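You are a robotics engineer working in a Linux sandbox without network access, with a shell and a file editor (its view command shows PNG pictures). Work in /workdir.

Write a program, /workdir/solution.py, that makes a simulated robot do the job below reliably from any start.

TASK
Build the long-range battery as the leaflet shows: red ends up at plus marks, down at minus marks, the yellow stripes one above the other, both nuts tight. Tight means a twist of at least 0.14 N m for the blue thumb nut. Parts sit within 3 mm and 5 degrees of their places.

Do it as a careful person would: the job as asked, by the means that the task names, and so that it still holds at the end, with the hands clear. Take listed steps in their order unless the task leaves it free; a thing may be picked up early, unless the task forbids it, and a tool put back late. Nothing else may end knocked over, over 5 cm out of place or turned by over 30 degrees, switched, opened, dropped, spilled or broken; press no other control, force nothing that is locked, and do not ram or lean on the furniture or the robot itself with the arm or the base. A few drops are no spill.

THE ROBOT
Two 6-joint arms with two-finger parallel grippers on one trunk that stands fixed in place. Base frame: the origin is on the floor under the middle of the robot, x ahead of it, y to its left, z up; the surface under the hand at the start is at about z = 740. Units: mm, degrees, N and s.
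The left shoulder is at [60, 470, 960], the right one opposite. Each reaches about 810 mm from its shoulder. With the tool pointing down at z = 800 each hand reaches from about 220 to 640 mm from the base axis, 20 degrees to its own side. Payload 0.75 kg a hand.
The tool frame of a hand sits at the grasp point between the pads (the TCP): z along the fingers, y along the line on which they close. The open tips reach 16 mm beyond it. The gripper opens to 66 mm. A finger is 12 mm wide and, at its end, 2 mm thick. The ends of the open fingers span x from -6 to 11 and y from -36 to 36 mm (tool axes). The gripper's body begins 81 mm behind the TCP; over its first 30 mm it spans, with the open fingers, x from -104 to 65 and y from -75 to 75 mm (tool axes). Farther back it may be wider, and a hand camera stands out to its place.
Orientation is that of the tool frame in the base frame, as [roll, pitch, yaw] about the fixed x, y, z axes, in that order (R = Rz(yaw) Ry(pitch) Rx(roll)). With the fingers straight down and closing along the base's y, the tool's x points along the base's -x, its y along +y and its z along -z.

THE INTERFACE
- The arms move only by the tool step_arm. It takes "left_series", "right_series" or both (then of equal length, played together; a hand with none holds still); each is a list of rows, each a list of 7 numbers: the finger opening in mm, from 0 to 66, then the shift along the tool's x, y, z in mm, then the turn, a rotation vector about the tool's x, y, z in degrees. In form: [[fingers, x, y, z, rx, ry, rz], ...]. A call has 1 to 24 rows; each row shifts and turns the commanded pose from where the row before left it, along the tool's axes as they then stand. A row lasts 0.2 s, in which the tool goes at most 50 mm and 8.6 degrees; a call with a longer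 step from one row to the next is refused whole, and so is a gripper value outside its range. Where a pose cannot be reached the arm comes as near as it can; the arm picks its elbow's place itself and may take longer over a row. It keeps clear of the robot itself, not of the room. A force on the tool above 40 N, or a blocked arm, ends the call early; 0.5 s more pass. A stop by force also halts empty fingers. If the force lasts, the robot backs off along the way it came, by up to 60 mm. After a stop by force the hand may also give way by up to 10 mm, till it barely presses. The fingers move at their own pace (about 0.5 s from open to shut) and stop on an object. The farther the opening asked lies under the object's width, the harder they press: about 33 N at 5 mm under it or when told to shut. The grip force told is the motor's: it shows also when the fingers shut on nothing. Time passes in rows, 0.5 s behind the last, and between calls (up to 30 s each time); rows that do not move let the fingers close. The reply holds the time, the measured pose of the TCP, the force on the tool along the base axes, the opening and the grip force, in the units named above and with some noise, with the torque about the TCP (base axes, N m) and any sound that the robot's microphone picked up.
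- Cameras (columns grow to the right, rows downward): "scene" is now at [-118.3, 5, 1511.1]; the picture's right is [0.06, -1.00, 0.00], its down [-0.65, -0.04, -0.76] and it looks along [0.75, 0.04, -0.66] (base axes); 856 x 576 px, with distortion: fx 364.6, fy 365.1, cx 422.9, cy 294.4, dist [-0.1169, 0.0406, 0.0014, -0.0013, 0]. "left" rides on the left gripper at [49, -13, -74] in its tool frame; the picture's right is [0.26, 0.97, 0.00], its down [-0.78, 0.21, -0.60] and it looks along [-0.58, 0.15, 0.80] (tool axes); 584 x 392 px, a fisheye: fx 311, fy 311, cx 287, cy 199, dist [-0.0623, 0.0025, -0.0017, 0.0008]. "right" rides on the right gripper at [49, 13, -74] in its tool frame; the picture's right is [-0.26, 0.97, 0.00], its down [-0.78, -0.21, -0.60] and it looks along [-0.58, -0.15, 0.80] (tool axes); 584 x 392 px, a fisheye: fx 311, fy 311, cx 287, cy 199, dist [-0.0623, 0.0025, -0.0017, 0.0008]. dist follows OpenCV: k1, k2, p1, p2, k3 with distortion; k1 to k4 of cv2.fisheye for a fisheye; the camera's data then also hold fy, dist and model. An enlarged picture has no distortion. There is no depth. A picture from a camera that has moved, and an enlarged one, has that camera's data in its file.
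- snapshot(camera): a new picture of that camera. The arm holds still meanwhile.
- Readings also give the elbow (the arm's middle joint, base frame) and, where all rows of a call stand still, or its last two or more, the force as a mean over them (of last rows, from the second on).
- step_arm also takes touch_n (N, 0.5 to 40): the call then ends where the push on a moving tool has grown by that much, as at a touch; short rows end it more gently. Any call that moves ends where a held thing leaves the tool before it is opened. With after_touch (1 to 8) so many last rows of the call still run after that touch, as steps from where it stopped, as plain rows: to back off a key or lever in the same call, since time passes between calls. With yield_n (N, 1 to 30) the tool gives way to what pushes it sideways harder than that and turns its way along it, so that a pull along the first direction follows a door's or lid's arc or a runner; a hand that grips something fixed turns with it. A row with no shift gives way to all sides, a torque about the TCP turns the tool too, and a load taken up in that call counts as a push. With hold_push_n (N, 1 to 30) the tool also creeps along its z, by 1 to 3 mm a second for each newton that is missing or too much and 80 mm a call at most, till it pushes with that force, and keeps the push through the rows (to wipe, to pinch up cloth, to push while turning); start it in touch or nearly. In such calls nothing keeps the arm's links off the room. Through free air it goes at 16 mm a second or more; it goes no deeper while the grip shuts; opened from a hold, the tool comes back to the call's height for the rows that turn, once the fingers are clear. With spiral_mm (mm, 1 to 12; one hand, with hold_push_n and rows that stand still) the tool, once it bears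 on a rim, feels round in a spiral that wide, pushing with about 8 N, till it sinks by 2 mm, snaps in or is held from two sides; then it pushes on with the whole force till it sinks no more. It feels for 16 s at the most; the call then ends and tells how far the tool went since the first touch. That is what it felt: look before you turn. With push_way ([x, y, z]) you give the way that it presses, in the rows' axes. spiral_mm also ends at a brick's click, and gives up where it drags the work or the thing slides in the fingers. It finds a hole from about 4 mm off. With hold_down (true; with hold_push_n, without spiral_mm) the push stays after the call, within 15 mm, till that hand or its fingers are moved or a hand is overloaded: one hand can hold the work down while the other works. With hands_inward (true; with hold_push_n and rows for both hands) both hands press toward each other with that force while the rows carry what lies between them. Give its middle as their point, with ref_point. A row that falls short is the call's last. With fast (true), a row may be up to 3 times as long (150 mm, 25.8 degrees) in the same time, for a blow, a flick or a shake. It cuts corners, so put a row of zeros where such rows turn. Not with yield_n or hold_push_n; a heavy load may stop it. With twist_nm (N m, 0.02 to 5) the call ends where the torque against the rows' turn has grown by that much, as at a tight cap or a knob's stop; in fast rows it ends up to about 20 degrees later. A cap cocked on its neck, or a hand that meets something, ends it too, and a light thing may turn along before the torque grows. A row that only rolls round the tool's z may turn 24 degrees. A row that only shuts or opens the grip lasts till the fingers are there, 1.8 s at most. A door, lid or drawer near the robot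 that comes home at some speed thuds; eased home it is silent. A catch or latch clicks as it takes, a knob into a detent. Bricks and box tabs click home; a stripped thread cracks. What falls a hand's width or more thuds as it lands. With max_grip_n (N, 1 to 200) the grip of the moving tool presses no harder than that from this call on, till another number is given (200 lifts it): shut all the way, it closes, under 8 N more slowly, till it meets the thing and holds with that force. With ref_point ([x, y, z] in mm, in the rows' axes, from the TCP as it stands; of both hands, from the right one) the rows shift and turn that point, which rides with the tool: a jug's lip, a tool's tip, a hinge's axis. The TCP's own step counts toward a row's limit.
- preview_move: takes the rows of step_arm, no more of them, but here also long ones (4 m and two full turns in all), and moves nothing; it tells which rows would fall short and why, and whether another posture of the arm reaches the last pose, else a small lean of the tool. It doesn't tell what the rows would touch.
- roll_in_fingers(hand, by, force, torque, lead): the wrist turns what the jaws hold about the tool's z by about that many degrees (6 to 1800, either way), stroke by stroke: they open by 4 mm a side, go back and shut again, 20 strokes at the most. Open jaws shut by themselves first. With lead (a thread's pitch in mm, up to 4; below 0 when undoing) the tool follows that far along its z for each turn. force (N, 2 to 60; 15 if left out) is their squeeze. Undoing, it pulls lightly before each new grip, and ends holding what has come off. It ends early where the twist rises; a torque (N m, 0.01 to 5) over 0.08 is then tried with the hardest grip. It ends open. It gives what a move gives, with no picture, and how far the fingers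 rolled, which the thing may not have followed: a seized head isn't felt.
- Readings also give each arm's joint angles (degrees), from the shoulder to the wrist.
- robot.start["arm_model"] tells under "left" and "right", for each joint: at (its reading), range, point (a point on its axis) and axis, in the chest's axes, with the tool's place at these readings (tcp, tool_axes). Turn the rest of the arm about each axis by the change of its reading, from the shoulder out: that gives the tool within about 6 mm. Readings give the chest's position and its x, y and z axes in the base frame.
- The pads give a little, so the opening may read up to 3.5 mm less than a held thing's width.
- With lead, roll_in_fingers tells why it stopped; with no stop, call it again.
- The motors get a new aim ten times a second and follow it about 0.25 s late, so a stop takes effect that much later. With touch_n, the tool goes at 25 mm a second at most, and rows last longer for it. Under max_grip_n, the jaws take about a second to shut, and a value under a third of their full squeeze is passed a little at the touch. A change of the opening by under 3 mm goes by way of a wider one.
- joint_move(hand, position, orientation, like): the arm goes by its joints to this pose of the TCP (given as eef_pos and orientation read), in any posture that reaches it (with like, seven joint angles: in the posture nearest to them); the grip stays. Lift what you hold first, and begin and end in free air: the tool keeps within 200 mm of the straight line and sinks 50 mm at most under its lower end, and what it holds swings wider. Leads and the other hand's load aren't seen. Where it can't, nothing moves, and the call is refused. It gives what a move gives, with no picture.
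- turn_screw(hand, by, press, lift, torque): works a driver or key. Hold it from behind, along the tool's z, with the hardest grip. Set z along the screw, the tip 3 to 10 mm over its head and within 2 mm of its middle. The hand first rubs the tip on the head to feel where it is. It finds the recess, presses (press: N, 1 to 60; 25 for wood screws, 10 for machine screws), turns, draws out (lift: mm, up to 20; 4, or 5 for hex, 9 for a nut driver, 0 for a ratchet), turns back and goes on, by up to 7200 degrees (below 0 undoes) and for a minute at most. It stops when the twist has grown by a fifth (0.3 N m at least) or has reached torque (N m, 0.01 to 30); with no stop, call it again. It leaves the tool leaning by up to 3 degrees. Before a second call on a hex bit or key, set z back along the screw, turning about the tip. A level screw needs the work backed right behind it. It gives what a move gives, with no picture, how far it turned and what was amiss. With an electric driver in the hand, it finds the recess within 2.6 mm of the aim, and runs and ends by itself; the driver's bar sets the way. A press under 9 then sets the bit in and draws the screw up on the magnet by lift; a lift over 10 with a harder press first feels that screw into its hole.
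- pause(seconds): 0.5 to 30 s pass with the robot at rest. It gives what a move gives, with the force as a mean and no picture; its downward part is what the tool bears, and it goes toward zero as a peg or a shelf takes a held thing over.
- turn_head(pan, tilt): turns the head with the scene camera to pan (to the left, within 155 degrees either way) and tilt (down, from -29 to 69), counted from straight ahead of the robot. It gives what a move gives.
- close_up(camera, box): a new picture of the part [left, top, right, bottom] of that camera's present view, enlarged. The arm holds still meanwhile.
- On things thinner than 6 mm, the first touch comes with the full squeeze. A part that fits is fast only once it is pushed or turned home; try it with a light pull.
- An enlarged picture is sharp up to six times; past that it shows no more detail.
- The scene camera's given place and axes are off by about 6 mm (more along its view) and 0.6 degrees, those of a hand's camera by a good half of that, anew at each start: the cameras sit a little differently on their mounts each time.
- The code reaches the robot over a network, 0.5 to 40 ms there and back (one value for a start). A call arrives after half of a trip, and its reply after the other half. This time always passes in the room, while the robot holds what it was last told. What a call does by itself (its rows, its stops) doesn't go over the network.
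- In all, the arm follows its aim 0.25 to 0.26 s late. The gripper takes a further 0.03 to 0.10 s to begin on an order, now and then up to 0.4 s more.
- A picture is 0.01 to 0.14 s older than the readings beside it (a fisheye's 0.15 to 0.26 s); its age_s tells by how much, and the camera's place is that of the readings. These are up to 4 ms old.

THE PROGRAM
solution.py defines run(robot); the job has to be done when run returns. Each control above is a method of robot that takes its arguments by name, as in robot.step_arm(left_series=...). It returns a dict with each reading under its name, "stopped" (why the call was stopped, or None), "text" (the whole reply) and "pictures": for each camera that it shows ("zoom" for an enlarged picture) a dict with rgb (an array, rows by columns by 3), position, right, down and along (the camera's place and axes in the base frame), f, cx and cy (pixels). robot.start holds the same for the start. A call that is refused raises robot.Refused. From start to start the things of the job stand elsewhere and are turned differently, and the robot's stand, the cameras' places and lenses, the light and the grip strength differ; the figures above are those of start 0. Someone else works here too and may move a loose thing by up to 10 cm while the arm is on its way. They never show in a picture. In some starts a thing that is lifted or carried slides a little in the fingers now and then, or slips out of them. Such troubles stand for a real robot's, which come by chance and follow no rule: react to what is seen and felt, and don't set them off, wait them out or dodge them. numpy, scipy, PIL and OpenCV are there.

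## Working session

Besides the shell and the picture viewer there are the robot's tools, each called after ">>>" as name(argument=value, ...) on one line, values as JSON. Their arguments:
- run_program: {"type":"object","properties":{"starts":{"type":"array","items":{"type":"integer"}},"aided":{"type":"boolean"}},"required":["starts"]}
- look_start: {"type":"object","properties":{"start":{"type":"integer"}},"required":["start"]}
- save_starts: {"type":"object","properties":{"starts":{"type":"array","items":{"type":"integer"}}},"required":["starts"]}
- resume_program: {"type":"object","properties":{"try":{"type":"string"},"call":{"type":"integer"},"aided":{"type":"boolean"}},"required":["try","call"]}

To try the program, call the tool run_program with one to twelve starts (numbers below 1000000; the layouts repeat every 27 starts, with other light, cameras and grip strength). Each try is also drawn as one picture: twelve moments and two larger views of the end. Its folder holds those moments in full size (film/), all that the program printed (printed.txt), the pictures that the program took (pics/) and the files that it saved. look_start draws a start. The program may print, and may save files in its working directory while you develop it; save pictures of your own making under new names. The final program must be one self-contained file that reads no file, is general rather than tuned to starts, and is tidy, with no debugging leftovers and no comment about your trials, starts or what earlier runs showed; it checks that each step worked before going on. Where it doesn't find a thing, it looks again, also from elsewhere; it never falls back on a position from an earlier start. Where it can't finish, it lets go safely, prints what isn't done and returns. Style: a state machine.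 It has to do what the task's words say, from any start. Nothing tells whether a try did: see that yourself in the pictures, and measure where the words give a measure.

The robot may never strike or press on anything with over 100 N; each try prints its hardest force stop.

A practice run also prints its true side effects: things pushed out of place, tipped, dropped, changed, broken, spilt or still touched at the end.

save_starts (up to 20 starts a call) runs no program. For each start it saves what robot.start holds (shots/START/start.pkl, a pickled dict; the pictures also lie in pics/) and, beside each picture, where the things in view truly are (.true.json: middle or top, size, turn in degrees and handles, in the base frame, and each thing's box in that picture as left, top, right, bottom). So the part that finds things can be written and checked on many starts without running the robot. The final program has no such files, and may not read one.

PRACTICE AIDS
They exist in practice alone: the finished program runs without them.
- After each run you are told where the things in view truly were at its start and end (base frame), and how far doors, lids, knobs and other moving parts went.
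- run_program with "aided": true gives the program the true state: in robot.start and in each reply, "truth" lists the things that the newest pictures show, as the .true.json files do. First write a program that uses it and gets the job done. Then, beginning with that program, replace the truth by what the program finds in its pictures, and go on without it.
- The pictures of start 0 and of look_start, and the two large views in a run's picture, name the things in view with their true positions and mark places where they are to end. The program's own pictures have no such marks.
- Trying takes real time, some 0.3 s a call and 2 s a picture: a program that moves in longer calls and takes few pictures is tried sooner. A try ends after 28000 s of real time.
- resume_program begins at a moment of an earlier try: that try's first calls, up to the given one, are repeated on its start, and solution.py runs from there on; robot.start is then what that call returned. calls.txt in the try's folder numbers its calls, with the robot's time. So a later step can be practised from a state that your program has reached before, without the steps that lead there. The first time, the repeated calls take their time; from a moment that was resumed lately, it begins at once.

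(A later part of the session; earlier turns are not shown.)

```bash
cd /workdir; sed -n 230,620p src/g_job.py
```

```text
                break
        else:
            raise Trouble("the holder is not to be seen")
        self.holder, self.loose = holder, survey.loose_things(holder, self.assembly())
        for kind in (RED_UP, RED_DOWN):
            if self.surplus(kind) < 0:
                self.loose += survey.strays(kind, holder, self.assembly(), self.loose)
        self.ground = Ground(survey, [thing for thing in self.things() if thing.kind is not NUT], self.ground)
        self.loose = [thing for thing in self.loose if self.ground.bears(thing)]
        if self.surplus(RED_DOWN) < 0 < self.surplus(RED_UP):       # a cell has landed on its other end
            cell = next(thing for thing in self.loose if thing.kind is RED_UP)
            cell.kind, cell.pose = RED_DOWN, cell.pose @ FLIP
        return self.choose

    def search(self):
        """Looks from above for a part that the scene camera does not show as it truly lies."""
        kind = self.steps()[0][0]
        if self.find_on_top(kind):
            return self.choose
        self.park(self.arm)
        for look in self.closer_looks():
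            found = look.loose_things(self.holder, self.assembly())
            found += look.strays(kind, self.holder, self.assembly(), found) if kind.round else []
            parts = [thing for thing in found if thing.kind is kind and self.ground.bears(thing)]
            if parts:
                part = max(parts, key=lambda part: look.fit(kind.shape, part.pose).quality())
                self.loose = [thing for thing in self.loose if thing.kind is not kind] + [part]
                self.missed = [place for place in self.missed if gap(place, part.pose) > 15]
                return self.choose
        raise Trouble(f"no {kind.name} is to be seen")

    def choose(self):
        steps = self.steps()
        if self.held is not None:
            load = Thing(self.move.kind, self.arm.tool @ self.held)
            self.move = self.planner(self.arm).onward(self.things(), load, self.held, steps[0][1], self.holder)
            return self.carry
        if self.screwing:
            return self.reach_nut
        if not steps:
            return self.inspect
        move, (kind, places) = None, steps[0]
        if kind is not NUT and (self.approved is None or gap(self.approved, self.holder) > 25):
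            move = self.planner().work_spot(self.loose, self.holder, self.built, steps)
        if move is None:
            self.approved = self.holder
            parts = [thing for thing in self.loose
                     if thing.kind is kind and all(gap(place, thing.pose) > 15 for place in self.missed)]
            if not parts:
                return self.search
            move = self.planner().next_move(self.things(), parts, places, self.holder)
            if move.cost >= BARRED and tilt_of(move.source) > 45:
                move = cheapest([move] + self.planner().clearing(self.things(), self.loose, move.source))
            if move.cost >= BARRED:
                self.missed.append(move.source)
                self.approved = None
                raise Trouble(f"there is no way to build the {kind.name} in")
        self.move, self.arm = move, move.arm
        if self.arm.calibrated_at is None or gap(self.arm.calibrated_at, self.holder) > 110:
            return self.calibrate
        return self.fetch

    def calibrate(self):
        """Learns the arm's errors from three looks at the holder."""
        arm, sightings, redness = self.arm, [], 0
        middle = apply(self.holder, (0, 0, self.top()))
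        for distance, yaw, lean in ((150, 0, 0), (115, 40, -30), (115, -45, -25)):
            tool = self.planner().viewpoint(arm, self.things(), middle, distance, yaw, lean)
            if sightings:
                arm.move(raised(arm.tool, 25), raised(tool, 25), tool)
            else:
                self.go_over(arm, tool, 0)
                arm.move(tool)
            view = arm.picture(middle + box((-95, 95), (-95, 95), (0,)))
            if sightings:
                match = arm.locate(view, self.assembly(), [self.holder], (2.5, 2.5, 2.5, 6, 6, 6), 15)
            else:
                guesses = [self.holder @ level(0, 0, 0, angle) for angle in (0, -4, 4)]
                match = arm.locate(view, self.assembly(), guesses, (4, 4, 4, 10, 10, 10), 55)
            if match.quality() < 0.5:
                raise Trouble("the holder is not where it was")
            sightings.append((arm.joints, arm.mount @ match.pose))
            arm.calibrate(sightings, self.holder)
            marks = view.pixels(apply(match.pose, [mark_place(socket) for socket in SOCKETS]))
            redness = redness + view.colours(marks[None])[0] @ TONES[RED]
        if not self.built:
            self.order = building_order([SOCKETS[index] for index in np.argsort(redness)[3:]])
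        arm.calibrated_at = self.holder
        self.park(arm)
        return self.choose

    # ------------------------------------------------------------ states: carrying

    def fetch(self):
        arm, move, kind = self.arm, self.move, self.move.kind
        arm.opening = kind.openings[0]
        self.go_over(arm, move.source @ move.grasp, 100)
        self.missed.append(move.source)
        self.loose = [thing for thing in self.loose if thing.kind is not kind or gap(thing.pose, move.source) > 5]
        if kind is HOLDER:
            self.frame = move.source
            source = self.sight_holder(30).found
        else:
            source = self.sight(kind, move.source, 30)
        arm.move(raised(source @ move.grasp, 35), step=15)
        source = self.sight_holder(10).found if kind is HOLDER else self.sight(kind, source, 12)
        arm.move(source @ move.grasp, step=6)
        if norm((arm.tool - source @ move.grasp)[:3, 3]) > 5:
            raise Trouble(f"the fingers did not get round the {kind.name}")
        if not kind.widths[0] < arm.grip(0) < kind.widths[1]:
            raise Trouble(f"the fingers did not close on the {kind.name}")
        self.held = inv(arm.tool) @ source
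        self.missed.pop()
        arm.lift(28, step=7, free=False)
        return self.carry

    def carry(self):
        move = self.move
        tool = move.target @ inv(self.held)
        if move.kind is LID and move.place is not None:
            tool = pose(-50 * tool[:3, 0] * (1, 1, 0)) @ tool
        self.go_over(self.arm, tool, 30)
        self.sight_load()
        return self.set_down if move.place is None else self.insert

    def set_down(self):
        arm, tool = self.arm, self.move.target @ inv(self.held)
        arm.move(raised(tool, 15), step=15)
        arm.move(raised(tool, -3), step=4, free=False)
        if (arm.tool @ self.held)[2, 3] > self.move.target[2, 3] + 12:
            raise Trouble(f"something lies under the {self.move.kind.name}")
        self.let_go()
        if self.move.kind is HOLDER:
            self.holder = self.move.target
        else:
            self.loose.append(Thing(self.move.kind, self.move.target))
        return self.survey

    def let_go(self):
        self.arm.lift(0.5, free=False)
        self.held = None
        self.arm.grip(self.move.kind.openings[1])
        self.arm.lift(40, step=10)

    def insert(self):
        arm, kind, place = self.arm, self.move.kind, self.move.place
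        local = inv(self.holder) @ self.move.target

        def tool(z):
            return self.frame @ raised(local, z - local[2, 3]) @ inv(self.held)

        def height():
            return (inv(self.frame) @ arm.tool @ self.held)[2, 3]

        self.frame = self.holder
        self.sight_holder(25)
        self.over_place = True
        if kind.rim < CELL_TOP:
            arm.move(tool(CELL_TOP + 10), step=15)
            self.sight_holder(8)
        arm.move(tool(kind.rim + 18), step=8)
        for _ in range(4):
            arm.follow([arm.solve(tool(kind.rim)) - (0, lead, 0, 0, 0, 0) for lead in (1.0, 0.7)])
            for _ in range(3):
                self.sight_holder(0, 0.0 if kind is LID else 0.4)
                if arm.aim(self.held[:3, 3], apply(self.frame, (*place[:2, 3], kind.rim))) < 1:
                    break
            if arm.dip(self.held[:3, 3], apply(self.frame, (*place[:2, 3], kind.rim - 6))[2]) < 4:
                break
            arm.lift(10, free=False)
            self.sight_load()
        else:
            raise Trouble(f"the {kind.name} does not go in")
        if kind is not NUT:
            arm.move(tool(kind.seat - 4), step=4, free=False)
        if abs(height() - kind.seat) > 3:
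            raise Trouble(f"the {kind.name} rests {height() - kind.seat:.0f} mm off its seat")
        if kind is NUT:
            return self.start_nut
        self.let_go()
        return self.review

    def review(self):
        """Makes sure that a part which has left the fingers is in its place."""
        part, self.over_place = Thing(self.move.kind, self.move.place), False
        self.built.append(part)
        if self.sight_holder(6, 0.0).quality(f"part {len(self.built) - 1}") < 0.45:
            self.built.pop()
            self.setbacks += 1
            print(f"the {part.kind.name} is not in its place")
            return self.choose if self.find_on_top(part.kind) else self.survey
        self.note_built(part)
        return self.survey

    def note_built(self, part):
        print(f"{part.kind.name} built in")
        self.setbacks = 0
        if part.kind is NUT:
            self.screwing = [(self.run_down, part)]
            for other in self.turned:
                self.screwing += [(self.tighten, nut) for nut in (part, other)]
            self.turned[part] = 0.0

    # ------------------------------------------------------------ states: the nuts

    def start_nut(self):
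        nut = Thing(NUT, self.move.place)
        self.held, self.over_place, self.trim = None, False, np.zeros(6)
        self.built.append(nut)
        self.note_built(nut)
        self.turned[nut] = STROKE_END - self.arm.joints[5]
        self.arm.spin(STROKE_END, 14)
        return self.run_down

    def lay_stroke(self):
        """Sets where the next stroke begins."""
        state, nut = self.screwing[0]
        self.stroke = -STROKE_END
        if state == self.tighten:
            place = self.frame @ nut.pose
            x, y = (self.frame - place)[:2, 3]
            starts = np.arange(-STROKE_END, STROKE_END - FIRM_STROKE, 2)
            angles = self.arm.heading(place) + 180 - starts - FIRM_STROKE / 2 - np.degrees(np.arctan2(y, x))
            self.stroke = starts[(np.abs(wrap(angles[:, None] - FIRM_ANGLES)) + (0, 8)).min(1).argmin()]

    def over_nut(self):
        """The point of the pads that takes the nut, and the tool's pose at the start of a stroke."""
        state, nut = self.screwing[0]
        pad = FIRM_GRIP if state == self.tighten else SPIN_GRIP
        point = apply(self.frame, (*nut.pose[:2, 3], NUT_GRIP_HEIGHT))
        rotation = swing(UP, self.frame[:3, 2]) @ downward(self.arm.heading(pose(point)) - self.stroke)
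        return pad, pose(point - rotation @ pad, rotation)

    def nut_miss(self):
        """From the point of the pads that takes the nut to the nut."""
        pad, tool = self.over_nut()
        return apply(tool, pad) - apply(self.arm.tool, pad)

    def reach_nut(self):
        state, nut = self.screwing[0]
        arm = self.nearest_arm(self.holder @ nut.pose)
        if arm is not self.arm:
            self.park(self.arm)
            self.arm = arm
        if arm.calibrated_at is None:
            return self.calibrate
        self.frame, self.trim, arm.opening = self.holder, np.zeros(6), 34
        self.lay_stroke()
        if arm.solve(self.over_nut()[1])[2] < JOINT_LOW[2]:
            raise Trouble("the nut is out of reach")
        self.go_over(arm, self.over_nut()[1], 35)
        self.sight_holder(25)
        arm.move(self.over_nut()[1], step=7)
        return state

    def follow_holder(self):
        """Sees where the holder is, which may have turned along with the nut."""
        axis = self.screwing[0][1].pose
        guesses = [self.frame @ axis @ level(0, 0, 0, -yaw) @ inv(axis) for yaw in (7, 14, 21, 28)]
        if self.sight_holder(4, 0.0, guesses).quality() < 0.6:
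            self.sight_holder(25, 0.4, guesses)
        self.holder = level(*self.frame[:2, 3], TABLE, yaw_of(self.frame))

    def release_nut(self):
        if self.arm.opening < 34:
            self.arm.grip(34)

    def regrip(self):
        """Centres the fingers on the nut by the camera and takes it for a new stroke."""
        arm = self.arm
        self.release_nut()
        self.lay_stroke()
        for attempt in range(7):
            joints = np.r_[arm.solve(self.over_nut()[1])[:5], arm.command[5]]
            arm.play([arm.balance(joints) * (1, 1, 1, 1, 1, 0) + self.trim + (0, 0, 0, 0, 0, joints[5])])
            if attempt:
                arm.spin(self.stroke + 40)      # the shaking lets the other joints settle
            arm.spin(self.stroke)
            self.follow_holder()
            miss = self.nut_miss()
            if norm(miss[:2]) < 1.8 + 0.15 * attempt and -2.5 < miss[2] < 3.5:
                break
            self.trim[:3] += 0.6 * np.linalg.solve(arm.jacobian(arm.joints, SPIN_GRIP)[:, :3], miss)
        else:
            raise Trouble("the fingers do not settle round the nut")
        if not NUT.widths[0] < arm.grip(0) < NUT.widths[1]:
            raise Trouble("the fingers did not close on the nut")

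    def leave_nut(self):
        (_, nut), self.setbacks, self.slipped = self.screwing.pop(0), 0, 0.0
        if self.screwing and self.screwing[0][1] is nut:
            return self.screwing[0][0]
        self.release_nut()
        self.arm.lift(35, step=10)
        return self.reach_nut if self.screwing else self.survey

    def run_down(self):
        nut = self.screwing[0][1]
        while (rest := RUN_DOWN_TURN - self.turned[nut]) > 40:
            self.regrip()
            free = self.arm.spin(min(rest - STROKE_END, STROKE_END), 14, twist_nm=SNUG_TWIST)
            self.turned[nut] += self.arm.joints[5] + STROKE_END
            if not free and self.turned[nut] > RUN_DOWN_TURN - 500:
                break
        print(f"nut run down by {self.turned[nut]:.0f} degrees")
        return self.leave_nut()

    def tighten(self):
        """Turns a nut in steps till its twist reads high, till it drags the battery round, or till
        the fingers have long slipped on it.  A weak grip bites better in long, brisk steps."""
        arm, nut = self.arm, self.screwing[0][1]
        self.release_nut()
        arm.spin(min(arm.command[5], STROKE_END - 96))
        friction = np.mean([arm.twist(12) for _ in range(8)])
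        twists, surplus, tight = [], 0.0, False
        while not tight:
            if len(twists) > 100:
                raise Trouble("the nut does not get tight")
            self.regrip()
            start, step = self.frame, np.interp(arm.read("finger_force"), (26, 32), (46, 16))
            while not tight and arm.command[5] + step < self.stroke + FIRM_STROKE:
                twists.append(arm.twist(step) - friction)
                if arm.read("grip_width") < NUT.widths[0]:
                    raise Trouble("the nut has left the fingers")
                surplus = max(surplus + twists[-1] - TIGHT_TWIST, 0)
                if np.mean(twists[-3:]) > SEATED_TWIST:
                    self.slipped += step
                    self.follow_holder()
                dragged = yaw_of(inv(self.frame) @ start) > DRAGGED and twists[-1] > SNUG_TWIST
                tight = surplus > PROOF or dragged or self.slipped > SLIPPING_TURN
                if norm(self.nut_miss()[:2]) > 3:
                    break
        print(f"nut tightened with up to {max(twists):.2f} N m")
        return self.leave_nut()

    # ------------------------------------------------------------ states: the end

    def inspect(self):
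        self.stand_off()
        match = self.sight_holder(25)
        self.park(self.arm)
        amiss = [thing.kind.name for index, thing in enumerate(self.built)
                 if thing.kind in (LID, NUT) and match.quality(f"part {index}") < 0.5]
        print(f"not seen in its seat: {', '.join(amiss)}" if amiss else "the battery is built")
        return None

    def recover(self):
        """Frees the hand, or keeps what it still holds, and takes it up."""
        arm, move, width = self.arm, self.move, self.arm.read("grip_width")
        if self.held is not None and not move.kind.widths[0] < width < move.kind.widths[1]:
            self.held = None
        if self.held is None and arm.opening < 5:
            arm.grip(np.clip(width + 12, 26, 66))
        arm.lift(np.clip(920 - arm.tool[2, 3], 1, 60), step=10, free=False)
        if self.held is None and self.over_place:
            return self.review
        self.over_place = False
        if self.held is not None and move.kind is HOLDER:
            move.source, move.target = move.target, move.source
            return self.carry
        return self.survey if self.lens else self.prepare

    def give_up(self):
        """Tells what is left to do, stands a load on the table and takes the hands away."""
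        left = [f"building a {kind.name} in" for kind, places in self.steps() for _ in places]
        print("not done:", ", ".join(left + ["tightening the nuts"] * bool(left or self.screwing)) or "the last look")
        self.recover()
        if self.held is not None:
            if self.move.kind is not HOLDER:
                load = Thing(self.move.kind, self.arm.tool @ self.held)
                self.move = self.planner(self.arm).onward(self.things(), load, self.held, [], self.holder)
            self.carry()
            self.set_down()
        for arm in self.arms:
            self.park(arm)
        return None


def run(robot):
    Job(robot).run()
```

>>> run_program(starts=[17,18,19,20,21,22,23,24,25,26])

```text
start 17: the program ran to its end; ended at 978 s after 701 calls; force stops 0; side effects: none; picture: runs/047_start17/film.png
truly, at the start (base frame, mm): cell holder middle [475.0, 62.0, 784.0], turned 15.0 degrees; teal cell middle [521.0, 171.0, 775.0], turned 1.0 degrees; teal cell middle [473.0, -123.0, 780.0], turned -54.0 degrees; teal cell middle [541.0, -117.0, 775.0], turned -52.0 degrees; teal cell middle [424.0, -55.0, 780.0], turned -54.0 degrees; teal cell middle [626.0, 53.0, 775.0], turned -106.0 degrees; teal cell middle [451.0, 196.0, 780.0], turned -68.0 degrees; contact lid middle [482.0, 401.0, 751.0], turned -136.0 degrees; blue thumb nut middle [476.0, -285.0, 747.0], turned -123.0 degrees; blue thumb nut middle [584.0, -290.0, 747.0], turned -60.0 degrees; cell rack middle [448.0, -89.0, 750.0], turned -54.0 degrees; cell rack middle [435.0, 235.0, 750.0], turned -68.0 degrees
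truly, at the end (base frame, mm): cell holder middle [292.0, -67.0, 784.0], turned 65.0 degrees; teal cell middle [262.0, -80.0, 779.0], turned -68.0 degrees; teal cell middle [302.0, -99.0, 779.0], turned -24.0 degrees; teal cell middle [283.0, -35.0, 779.0], turned -46.0 degrees; teal cell middle [312.0, -76.0, 779.0], turned 152.0 degrees; teal cell middle [272.0, -58.0, 779.0], turned -145.0 degrees; contact lid middle [292.0, -67.0, 825.0], turned 65.0 degrees; blue thumb nut middle [263.0, -107.0, 827.0], turned 37.0 degrees; blue thumb nut middle [305.0, -19.0, 827.0], turned 84.0 degrees; flight stack plate middle [453.0, -698.0, 751.0], turned -87.0 degrees; cell rack middle [434.0, 236.0, 750.0], turned -68.0 degrees; blue motor arm middle [455.0, -781.0, 760.0], turned 4.0 degrees
red-up cell built in
red-up cell built in
red-up cell built in
red-down cell built in
red-down cell built in
red-down cell built in
lid built in
nut built in
nut run down by 2049 degrees
nut built in
nut run down by 2049 degrees
nut tightened with up to 0.29 N m
nut tightened with up to 0.24 N m
the battery is built

start 18: the program ran to its end; ended at 1200 s after 920 calls; force stops 0; side effects: none; picture: runs/047_start18/film.png
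truly, at the start (base frame, mm): cell holder middle [507.0, -44.0, 784.0], turned 105.0 degrees; teal cell middle [606.0, 234.0, 775.0], turned 148.0 degrees; teal cell middle [432.0, 97.0, 780.0], turned -114.0 degrees; teal cell middle [550.0, 291.0, 775.0], turned -134.0 degrees; teal cell middle [466.0, 174.0, 780.0], turned -114.0 degrees; teal cell middle [535.0, 155.0, 775.0], turned -179.0 degrees; teal cell middle [397.0, 279.0, 780.0], turned -109.0 degrees; contact lid middle [599.0, 493.0, 751.0], turned 96.0 degrees; blue thumb nut middle [479.0, -159.0, 747.0], turned -137.0 degrees; blue thumb nut middle [568.0, -256.0, 747.0], turned -53.0 degrees; cell rack middle [449.0, 136.0, 750.0], turned -114.0 degrees; cell rack middle [411.0, 319.0, 750.0], turned -109.0 degrees; leaflet middle [789.0, 189.0, 873.0], turned -90.0 degrees
truly, at the end (base frame, mm): cell holder middle [312.0, 2.0, 784.0], turned 59.0 degrees; teal cell middle [280.0, -8.0, 779.0], turned 43.0 degrees; teal cell middle [343.0, 12.0, 779.0], turned -179.0 degrees; teal cell middle [306.0, 35.0, 779.0], turned 105.0 degrees; teal cell middle [293.0, 14.0, 779.0], turned 163.0 degrees; teal cell middle [331.0, -9.0, 779.0], turned 92.0 degrees; teal cell middle [318.0, -30.0, 779.0], turned 162.0 degrees; contact lid middle [312.0, 2.0, 825.0], turned 60.0 degrees; blue thumb nut middle [329.0, 49.0, 827.0], turned -48.0 degrees; blue thumb nut middle [279.0, -35.0, 827.0], turned -17.0 degrees; flight stack plate middle [403.0, -598.0, 751.0], turned -87.0 degrees; cell rack middle [410.0, 319.0, 750.0], turned -110.0 degrees; blue motor arm middle [405.0, -681.0, 760.0], turned 4.0 degrees; red motor arm middle [400.0, -753.0, 760.0], turned 2.0 degrees; green camera mount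 middle [542.0, -724.0, 753.0], turned -94.0 degrees
red-up cell built in
red-up cell built in
fetch: the red-up cell is not where it was
red-up cell built in
red-down cell built in
red-down cell built in
red-down cell built in
lid built in
nut built in
nut run down by 2049 degrees
nut built in
nut run down by 2049 degrees
nut tightened with up to 0.23 N m
nut tightened with up to 0.24 N m
the battery is built

start 19: the program ran to its end; ended at 1245 s after 934 calls; force stops 0; side effects: none; picture: runs/047_start19/film.png
truly, at the start (base frame, mm): cell holder middle [575.0, -28.0, 784.0], turned -96.0 degrees; teal cell middle [489.0, -192.0, 775.0], turned 18.0 degrees; teal cell middle [407.0, -152.0, 780.0], turned -98.0 degrees; teal cell middle [391.0, 135.0, 775.0], turned -143.0 degrees; teal cell middle [419.0, -69.0, 780.0], turned -98.0 degrees; teal cell middle [476.0, 81.0, 775.0], turned -70.0 degrees; teal cell middle [591.0, 170.0, 780.0], turned -96.0 degrees; contact lid middle [419.0, 428.0, 751.0], turned -123.0 degrees; blue thumb nut middle [334.0, -79.0, 747.0], turned -159.0 degrees; blue thumb nut middle [620.0, -193.0, 747.0], turned -30.0 degrees; cell rack middle [413.0, -110.0, 750.0], turned -98.0 degrees; cell rack middle [595.0, 211.0, 750.0], turned -96.0 degrees
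truly, at the end (base frame, mm): cell holder middle [330.0, 46.0, 784.0], turned -42.0 degrees; teal cell middle [326.0, 79.0, 779.0], turned -23.0 degrees; teal cell middle [297.0, 47.0, 779.0], turned -176.0 degrees; teal cell middle [363.0, 46.0, 779.0], turned -169.0 degrees; teal cell middle [334.0, 14.0, 779.0], turned 169.0 degrees; teal cell middle [315.0, 30.0, 779.0], turned -155.0 degrees; teal cell middle [344.0, 63.0, 779.0], turned -101.0 degrees; contact lid middle [330.0, 47.0, 825.0], turned -41.0 degrees; blue thumb nut middle [299.0, 86.0, 827.0], turned 89.0 degrees; blue thumb nut middle [373.0, 21.0, 827.0], turned 127.0 degrees; flight stack plate middle [403.0, -698.0, 751.0], turned -87.0 degrees; blue motor arm middle [405.0, -781.0, 760.0], turned 4.0 degrees; red motor arm middle [400.0, -853.0, 760.0], turned 2.0 degrees
red-up cell built in
red-up cell built in
red-up cell built in
red-down cell built in
red-down cell built in
red-down cell built in
lid built in
nut built in
nut run down by 2049 degrees
nut built in
nut run down by 2049 degrees
nut tightened with up to 0.24 N m
nut tightened with up to 0.26 N m
the battery is built

start 20: the program ran to its end; ended at 1120 s after 857 calls; force stops 0; side effects: none; picture: runs/047_start20/film.png
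truly, at the start (base frame, mm): cell holder middle [575.0, 85.0, 784.0], turned -99.0 degrees; teal cell middle [628.0, -67.0, 775.0], turned -37.0 degrees; teal cell middle [372.0, -187.0, 780.0], turned -81.0 degrees; teal cell middle [464.0, -48.0, 775.0], turned -44.0 degrees; teal cell middle [359.0, -104.0, 780.0], turned -81.0 degrees; teal cell middle [601.0, 207.0, 775.0], turned 176.0 degrees; teal cell middle [364.0, 113.0, 780.0], turned -99.0 degrees; contact lid middle [600.0, 344.0, 751.0], turned 123.0 degrees; blue thumb nut middle [405.0, -262.0, 747.0], turned 73.0 degrees; blue thumb nut middle [480.0, -329.0, 747.0], turned 136.0 degrees; cell rack middle [370.0, 154.0, 750.0], turned -99.0 degrees; cell rack middle [365.0, -146.0, 750.0], turned -81.0 degrees
truly, at the end (base frame, mm): cell holder middle [333.0, -3.0, 784.0], turned 49.0 degrees; teal cell middle [333.0, 30.0, 779.0], turned -34.0 degrees; teal cell middle [316.0, 11.0, 779.0], turned -71.0 degrees; teal cell middle [300.0, -8.0, 779.0], turned -160.0 degrees; teal cell middle [333.0, -36.0, 779.0], turned -145.0 degrees; teal cell middle [349.0, -18.0, 779.0], turned 45.0 degrees; teal cell middle [365.0, 1.0, 779.0], turned -175.0 degrees; contact lid middle [332.0, -3.0, 825.0], turned 49.0 degrees; blue thumb nut middle [294.0, -34.0, 827.0], turned -172.0 degrees; blue thumb nut middle [358.0, 39.0, 827.0], turned 171.0 degrees; flight stack plate middle [403.0, -748.0, 751.0], turned -87.0 degrees; cell rack middle [369.0, 155.0, 750.0], turned -100.0 degrees; blue motor arm middle [405.0, -831.0, 760.0], turned 4.0 degrees; cell rack middle [364.0, -146.0, 750.0], turned -82.0 degrees
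red-up cell built in
red-up cell built in
red-up cell built in
red-down cell built in
red-down cell built in
red-down cell built in
lid built in
nut built in
nut run down by 2049 degrees
nut built in
nut run down by 2049 degrees
nut tightened with up to 0.22 N m
nut tightened with up to 0.23 N m
the battery is built

start 21: the program ran to its end; ended at 1042 s after 759 calls; force stops 0; side effects: none; picture: runs/047_start21/film.png
truly, at the start (base frame, mm): cell holder middle [575.0, 104.0, 784.0], turned -72.0 degrees; teal cell middle [400.0, -202.0, 775.0], turned -56.0 degrees; teal cell middle [390.0, -17.0, 780.0], turned -119.0 degrees; teal cell middle [498.0, -12.0, 775.0], turned -30.0 degrees; teal cell middle [431.0, 57.0, 780.0], turned -119.0 degrees; teal cell middle [545.0, 236.0, 775.0], turned 131.0 degrees; teal cell middle [364.0, 229.0, 780.0], turned -98.0 degrees; contact lid middle [515.0, 367.0, 751.0], turned 103.0 degrees; blue thumb nut middle [361.0, -291.0, 747.0], turned -92.0 degrees; blue thumb nut middle [313.0, -226.0, 747.0], turned -84.0 degrees; cell rack middle [411.0, 20.0, 750.0], turned -119.0 degrees; cell rack middle [370.0, 270.0, 750.0], turned -98.0 degrees
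truly, at the end (base frame, mm): cell holder middle [264.0, -56.0, 784.0], turned -123.0 degrees; teal cell middle [270.0, -89.0, 779.0], turned -73.0 degrees; teal cell middle [232.0, -65.0, 779.0], turned -152.0 degrees; teal cell middle [283.0, -68.0, 779.0], turned 177.0 degrees; teal cell middle [246.0, -44.0, 779.0], turned 59.0 degrees; teal cell middle [259.0, -23.0, 779.0], turned 180.0 degrees; contact lid middle [264.0, -55.0, 825.0], turned -123.0 degrees; blue thumb nut middle [245.0, -102.0, 827.0], turned 163.0 degrees; blue thumb nut middle [299.0, -20.0, 827.0], turned -80.0 degrees; flight stack plate middle [403.0, -698.0, 751.0], turned -87.0 degrees; cell rack middle [369.0, 271.0, 750.0], turned -98.0 degrees; blue motor arm middle [405.0, -781.0, 760.0], turned 4.0 degrees
red-up cell built in
red-up cell built in
carry: stopped in row 2 (right hand): the held thing left the tool; the commanded pose is now the measured one
red-up cell built in
red-down cell built in
red-down cell built in
red-down cell built in
lid built in
nut built in
nut run down by 2049 degrees
nut built in
nut run down by 2049 degrees
nut tightened with up to 0.21 N m
nut tightened with up to 0.17 N m
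the battery is built

start 22: the program ran to its end; ended at 1297 s after 1006 calls; force stops 0; side effects: none; picture: runs/047_start22/film.png
truly, at the start (base frame, mm): cell holder middle [540.0, 51.0, 784.0], turned 160.0 degrees; teal cell middle [584.0, -39.0, 775.0], turned -119.0 degrees; teal cell middle [458.0, -144.0, 780.0], turned -82.0 degrees; teal cell middle [498.0, 268.0, 775.0], turned -114.0 degrees; teal cell middle [447.0, -61.0, 780.0], turned -82.0 degrees; teal cell middle [604.0, 181.0, 775.0], turned -43.0 degrees; teal cell middle [361.0, 195.0, 780.0], turned -94.0 degrees; contact lid middle [477.0, 454.0, 751.0], turned -58.0 degrees; blue thumb nut middle [629.0, -318.0, 747.0], turned 94.0 degrees; blue thumb nut middle [558.0, -312.0, 747.0], turned 110.0 degrees; cell rack middle [363.0, 237.0, 750.0], turned -94.0 degrees; cell rack middle [452.0, -103.0, 750.0], turned -82.0 degrees; leaflet middle [807.0, 154.0, 873.0], turned -87.0 degrees
truly, at the end (base frame, mm): cell holder middle [285.0, -62.0, 784.0], turned 38.0 degrees; teal cell middle [298.0, -80.0, 779.0], turned -64.0 degrees; teal cell middle [279.0, -95.0, 779.0], turned -82.0 degrees; teal cell middle [291.0, -30.0, 779.0], turned 119.0 degrees; teal cell middle [318.0, -65.0, 779.0], turned -84.0 degrees; teal cell middle [252.0, -60.0, 779.0], turned -125.0 degrees; teal cell middle [271.0, -45.0, 779.0], turned 160.0 degrees; contact lid middle [285.0, -62.0, 825.0], turned 38.0 degrees; blue thumb nut middle [241.0, -85.0, 827.0], turned -4.0 degrees; blue thumb nut middle [318.0, -25.0, 827.0], turned -6.0 degrees; flight stack plate middle [403.0, -698.0, 751.0], turned -87.0 degrees; cell rack middle [363.0, 239.0, 750.0],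 turned -94.0 degrees; blue motor arm middle [405.0, -781.0, 760.0], turned 4.0 degrees
red-up cell built in
red-up cell built in
red-up cell built in
red-down cell built in
red-down cell built in
red-down cell built in
lid built in
fetch: the nut is not where it was
nut built in
nut run down by 2049 degrees
fetch: the nut is not where it was
nut built in
nut run down by 2049 degrees
nut tightened with up to 0.18 N m
nut tightened with up to 0.20 N m
the battery is built

start 23: the program ran to its end; ended at 1052 s after 810 calls; force stops 0; side effects: none; picture: runs/047_start23/film.png
truly, at the start (base frame, mm): cell holder middle [385.0, 32.0, 784.0], turned 6.0 degrees; teal cell middle [526.0, 194.0, 775.0], turned -41.0 degrees; teal cell middle [418.0, -174.0, 780.0], turned -104.0 degrees; teal cell middle [516.0, 44.0, 775.0], turned 47.0 degrees; teal cell middle [438.0, -93.0, 780.0], turned -104.0 degrees; teal cell middle [510.0, 143.0, 775.0], turned -33.0 degrees; teal cell middle [470.0, 215.0, 780.0], turned -89.0 degrees; contact lid middle [356.0, 350.0, 751.0], turned 38.0 degrees; blue thumb nut middle [472.0, -238.0, 747.0], turned -73.0 degrees; blue thumb nut middle [434.0, -293.0, 747.0], turned 76.0 degrees; cell rack middle [428.0, -133.0, 750.0], turned -104.0 degrees; cell rack middle [469.0, 257.0, 750.0], turned -89.0 degrees; leaflet middle [689.0, 4.0, 873.0], turned -85.0 degrees
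truly, at the end (base frame, mm): cell holder middle [306.0, -48.0, 784.0], turned -148.0 degrees; teal cell middle [296.0, -80.0, 779.0], turned -158.0 degrees; teal cell middle [273.0, -43.0, 779.0], turned -118.0 degrees; teal cell middle [294.0, -30.0, 779.0], turned -57.0 degrees; teal cell middle [317.0, -67.0, 779.0], turned -117.0 degrees; teal cell middle [338.0, -54.0, 779.0], turned -62.0 degrees; teal cell middle [315.0, -16.0, 779.0], turned 153.0 degrees; contact lid middle [306.0, -49.0, 825.0], turned -148.0 degrees; blue thumb nut middle [269.0, -82.0, 827.0], turned 22.0 degrees; blue thumb nut middle [352.0, -30.0, 827.0], turned 179.0 degrees; flight stack plate middle [403.0, -698.0, 751.0], turned -87.0 degrees; cell rack middle [468.0, 258.0, 750.0], turned -90.0 degrees; blue motor arm middle [405.0, -781.0, 760.0], turned 4.0 degrees; red motor arm middle [400.0, -853.0, 760.0], turned 2.0 degrees
red-up cell built in
red-up cell built in
red-up cell built in
red-down cell built in
red-down cell built in
red-down cell built in
lid built in
nut built in
nut run down by 2049 degrees
nut built in
nut run down by 2049 degrees
nut tightened with up to 0.21 N m
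nut tightened with up to 0.23 N m
the battery is built

start 24: the program ran to its end; ended at 1019 s after 735 calls; force stops 0; side effects: none; picture: runs/047_start24/film.png
truly, at the start (base frame, mm): cell holder middle [575.0, -45.0, 784.0], turned -166.0 degrees; teal cell middle [589.0, 71.0, 775.0], turned -39.0 degrees; teal cell middle [430.0, -69.0, 780.0], turned -85.0 degrees; teal cell middle [319.0, 163.0, 775.0], turned -59.0 degrees; teal cell middle [422.0, 14.0, 780.0], turned -85.0 degrees; teal cell middle [274.0, 191.0, 775.0], turned -115.0 degrees; teal cell middle [469.0, 168.0, 780.0], turned -93.0 degrees; contact lid middle [610.0, 439.0, 751.0], turned -128.0 degrees; blue thumb nut middle [289.0, -101.0, 747.0], turned -46.0 degrees; blue thumb nut middle [511.0, -309.0, 747.0], turned -92.0 degrees; cell rack middle [426.0, -27.0, 750.0], turned -85.0 degrees; cell rack middle [472.0, 210.0, 750.0], turned -93.0 degrees
truly, at the end (base frame, mm): cell holder middle [300.0, -3.0, 784.0], turned -106.0 degrees; teal cell middle [314.0, -33.0, 779.0], turned -131.0 degrees; teal cell middle [321.0, -9.0, 779.0], turned -61.0 degrees; teal cell middle [279.0, 3.0, 779.0], turned -89.0 degrees; teal cell middle [272.0, -21.0, 779.0], turned -136.0 degrees; teal cell middle [328.0, 15.0, 779.0], turned -147.0 degrees; teal cell middle [286.0, 27.0, 779.0], turned -165.0 degrees; contact lid middle [300.0, -3.0, 825.0], turned -106.0 degrees; blue thumb nut middle [323.0, 42.0, 827.0], turned -46.0 degrees; blue thumb nut middle [295.0, -52.0, 827.0], turned 162.0 degrees; flight stack plate middle [403.0, -748.0, 751.0], turned -87.0 degrees; cell rack middle [470.0, 211.0, 750.0], turned -94.0 degrees; blue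 motor arm middle [405.0, -831.0, 760.0], turned 4.0 degrees
red-up cell built in
red-up cell built in
red-up cell built in
red-down cell built in
red-down cell built in
red-down cell built in
lid built in
nut built in
nut run down by 2049 degrees
nut built in
nut run down by 2049 degrees
nut tightened with up to 0.25 N m
nut tightened with up to 0.25 N m
the battery is built

start 25: the program ran to its end; ended at 1030 s after 763 calls; force stops 0; side effects: none; picture: runs/047_start25/film.png
truly, at the start (base frame, mm): cell holder middle [540.0, 186.0, 784.0], turned 155.0 degrees; teal cell middle [428.0, 291.0, 775.0], turned -32.0 degrees; teal cell middle [377.0, 80.0, 780.0], turned -90.0 degrees; teal cell middle [434.0, 210.0, 775.0], turned -128.0 degrees; teal cell middle [377.0, 164.0, 780.0], turned -90.0 degrees; teal cell middle [558.0, 493.0, 775.0], turned -47.0 degrees; teal cell middle [580.0, 327.0, 780.0], turned -84.0 degrees; contact lid middle [568.0, 630.0, 751.0], turned -1.0 degrees; blue thumb nut middle [484.0, -122.0, 747.0], turned 134.0 degrees; blue thumb nut middle [512.0, -222.0, 747.0], turned -103.0 degrees; cell rack middle [377.0, 122.0, 750.0], turned -90.0 degrees; cell rack middle [576.0, 369.0, 750.0], turned -84.0 degrees
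truly, at the end (base frame, mm): cell holder middle [321.0, -90.0, 784.0], turned 22.0 degrees; teal cell middle [335.0, -61.0, 779.0], turned -175.0 degrees; teal cell middle [305.0, -120.0, 779.0], turned 53.0 degrees; teal cell middle [289.0, -79.0, 779.0], turned 148.0 degrees; teal cell middle [352.0, -102.0, 779.0], turned 172.0 degrees; teal cell middle [329.0, -111.0, 779.0], turned -162.0 degrees; teal cell middle [312.0, -70.0, 779.0], turned 127.0 degrees; contact lid middle [320.0, -90.0, 825.0], turned 22.0 degrees; blue thumb nut middle [363.0, -64.0, 827.0], turned -81.0 degrees; blue thumb nut middle [272.0, -100.0, 827.0], turned -53.0 degrees; flight stack plate middle [403.0, -598.0, 751.0], turned -87.0 degrees; blue motor arm middle [405.0, -681.0, 760.0], turned 4.0 degrees; red motor arm middle [400.0, -753.0, 760.0], turned 2.0 degrees; cell rack middle [575.0, 369.0, 750.0], turned -85.0 degrees; green camera mount middle [542.0, -724.0, 753.0], turned -94.0 degrees
red-up cell built in
red-up cell built in
red-up cell built in
red-down cell built in
red-down cell built in
red-down cell built in
lid built in
nut built in
nut run down by 2049 degrees
nut built in
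nut run down by 2049 degrees
nut tightened with up to 0.23 N m
nut tightened with up to 0.23 N m
the battery is built

start 26: the program ran to its end; ended at 1155 s after 878 calls; force stops 0; side effects: none; picture: runs/047_start26/film.png
truly, at the start (base frame, mm): cell holder middle [345.0, 217.0, 784.0], turned -93.0 degrees; teal cell middle [414.0, -74.0, 775.0], turned -143.0 degrees; teal cell middle [581.0, -105.0, 780.0], turned -60.0 degrees; teal cell middle [474.0, 31.0, 775.0], turned -18.0 degrees; teal cell middle [539.0, -33.0, 780.0], turned -60.0 degrees; teal cell middle [479.0, 127.0, 775.0], turned -168.0 degrees; teal cell middle [490.0, 195.0, 780.0], turned -112.0 degrees; contact lid middle [512.0, 503.0, 751.0], turned 37.0 degrees; blue thumb nut middle [373.0, -154.0, 747.0], turned -134.0 degrees; blue thumb nut middle [467.0, -273.0, 747.0], turned 130.0 degrees; cell rack middle [505.0, 234.0, 750.0], turned -112.0 degrees; cell rack middle [560.0, -69.0, 750.0], turned -60.0 degrees
truly, at the end (base frame, mm): cell holder middle [301.0, -49.0, 784.0], turned 43.0 degrees; teal cell middle [316.0, -65.0, 779.0], turned -174.0 degrees; teal cell middle [286.0, -33.0, 779.0], turned -46.0 degrees; teal cell middle [268.0, -50.0, 779.0], turned -93.0 degrees; teal cell middle [304.0, -16.0, 779.0], turned 86.0 degrees; teal cell middle [298.0, -82.0, 779.0], turned 148.0 degrees; contact lid middle [301.0, -49.0, 825.0], turned 43.0 degrees; blue thumb nut middle [331.0, -9.0, 827.0], turned -81.0 degrees; blue thumb nut middle [259.0, -76.0, 827.0], turned -47.0 degrees; flight stack plate middle [403.0, -648.0, 751.0], turned -87.0 degrees; blue motor arm middle [405.0, -731.0, 760.0], turned 4.0 degrees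; red motor arm middle [400.0, -803.0, 760.0], turned 2.0 degrees; cell rack middle [504.0, 234.0, 750.0], turned -112.0 degrees; green camera mount middle [542.0, -774.0, 753.0], turned -94.0 degrees
red-up cell built in
red-up cell built in
red-up cell built in
red-down cell built in
red-down cell built in
red-down cell built in
lid built in
nut built in
nut run down by 2049 degrees
nut built in
nut run down by 2049 degrees
nut tightened with up to 0.22 N m
nut tightened with up to 0.21 N m
the battery is built
```

```bash
cd /workdir; cp solution.py solution_047.py; ls runs/047_start21 runs/047_start21/film; ls runs/047_start21/pics | wc -l; tail -5 runs/047_start21/calls.txt | cut -c1-300; cat nuts.sh
```

```text
runs/047_start21:
calls.txt
film
film.png
pics
printed.txt
solution.py

runs/047_start21/film:
00_0s.png
01_47s.png
02_80s.png
03_135s.png
04_197s.png
05_245s.png
06_342s.png
07_424s.png
08_583s.png
09_805s.png
10_895s.png
11_1042s.png
310
755 1035.8 s pause
756 1035.8 s close_up
757 1037.6 s step_arm
758 1041.3 s step_arm
759 1042.1 s joint_move
f=runs/$1/dev.txt
grep -n "STATE tighten" $f | head -1 | cut -d: -f1 | (read n; tail -n +$n $f | grep -v "see \|  grip\|STATE [csi]\|'name'\| spin " | awk '/twist/{printf "%s ", $4; next}/ miss /{printf "[%s] ", $NF; next}/ held /{printf "(%s) ", $NF; next}{print ""; print}' | grep -v '^$' | cut -c1-${2:-400})
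```

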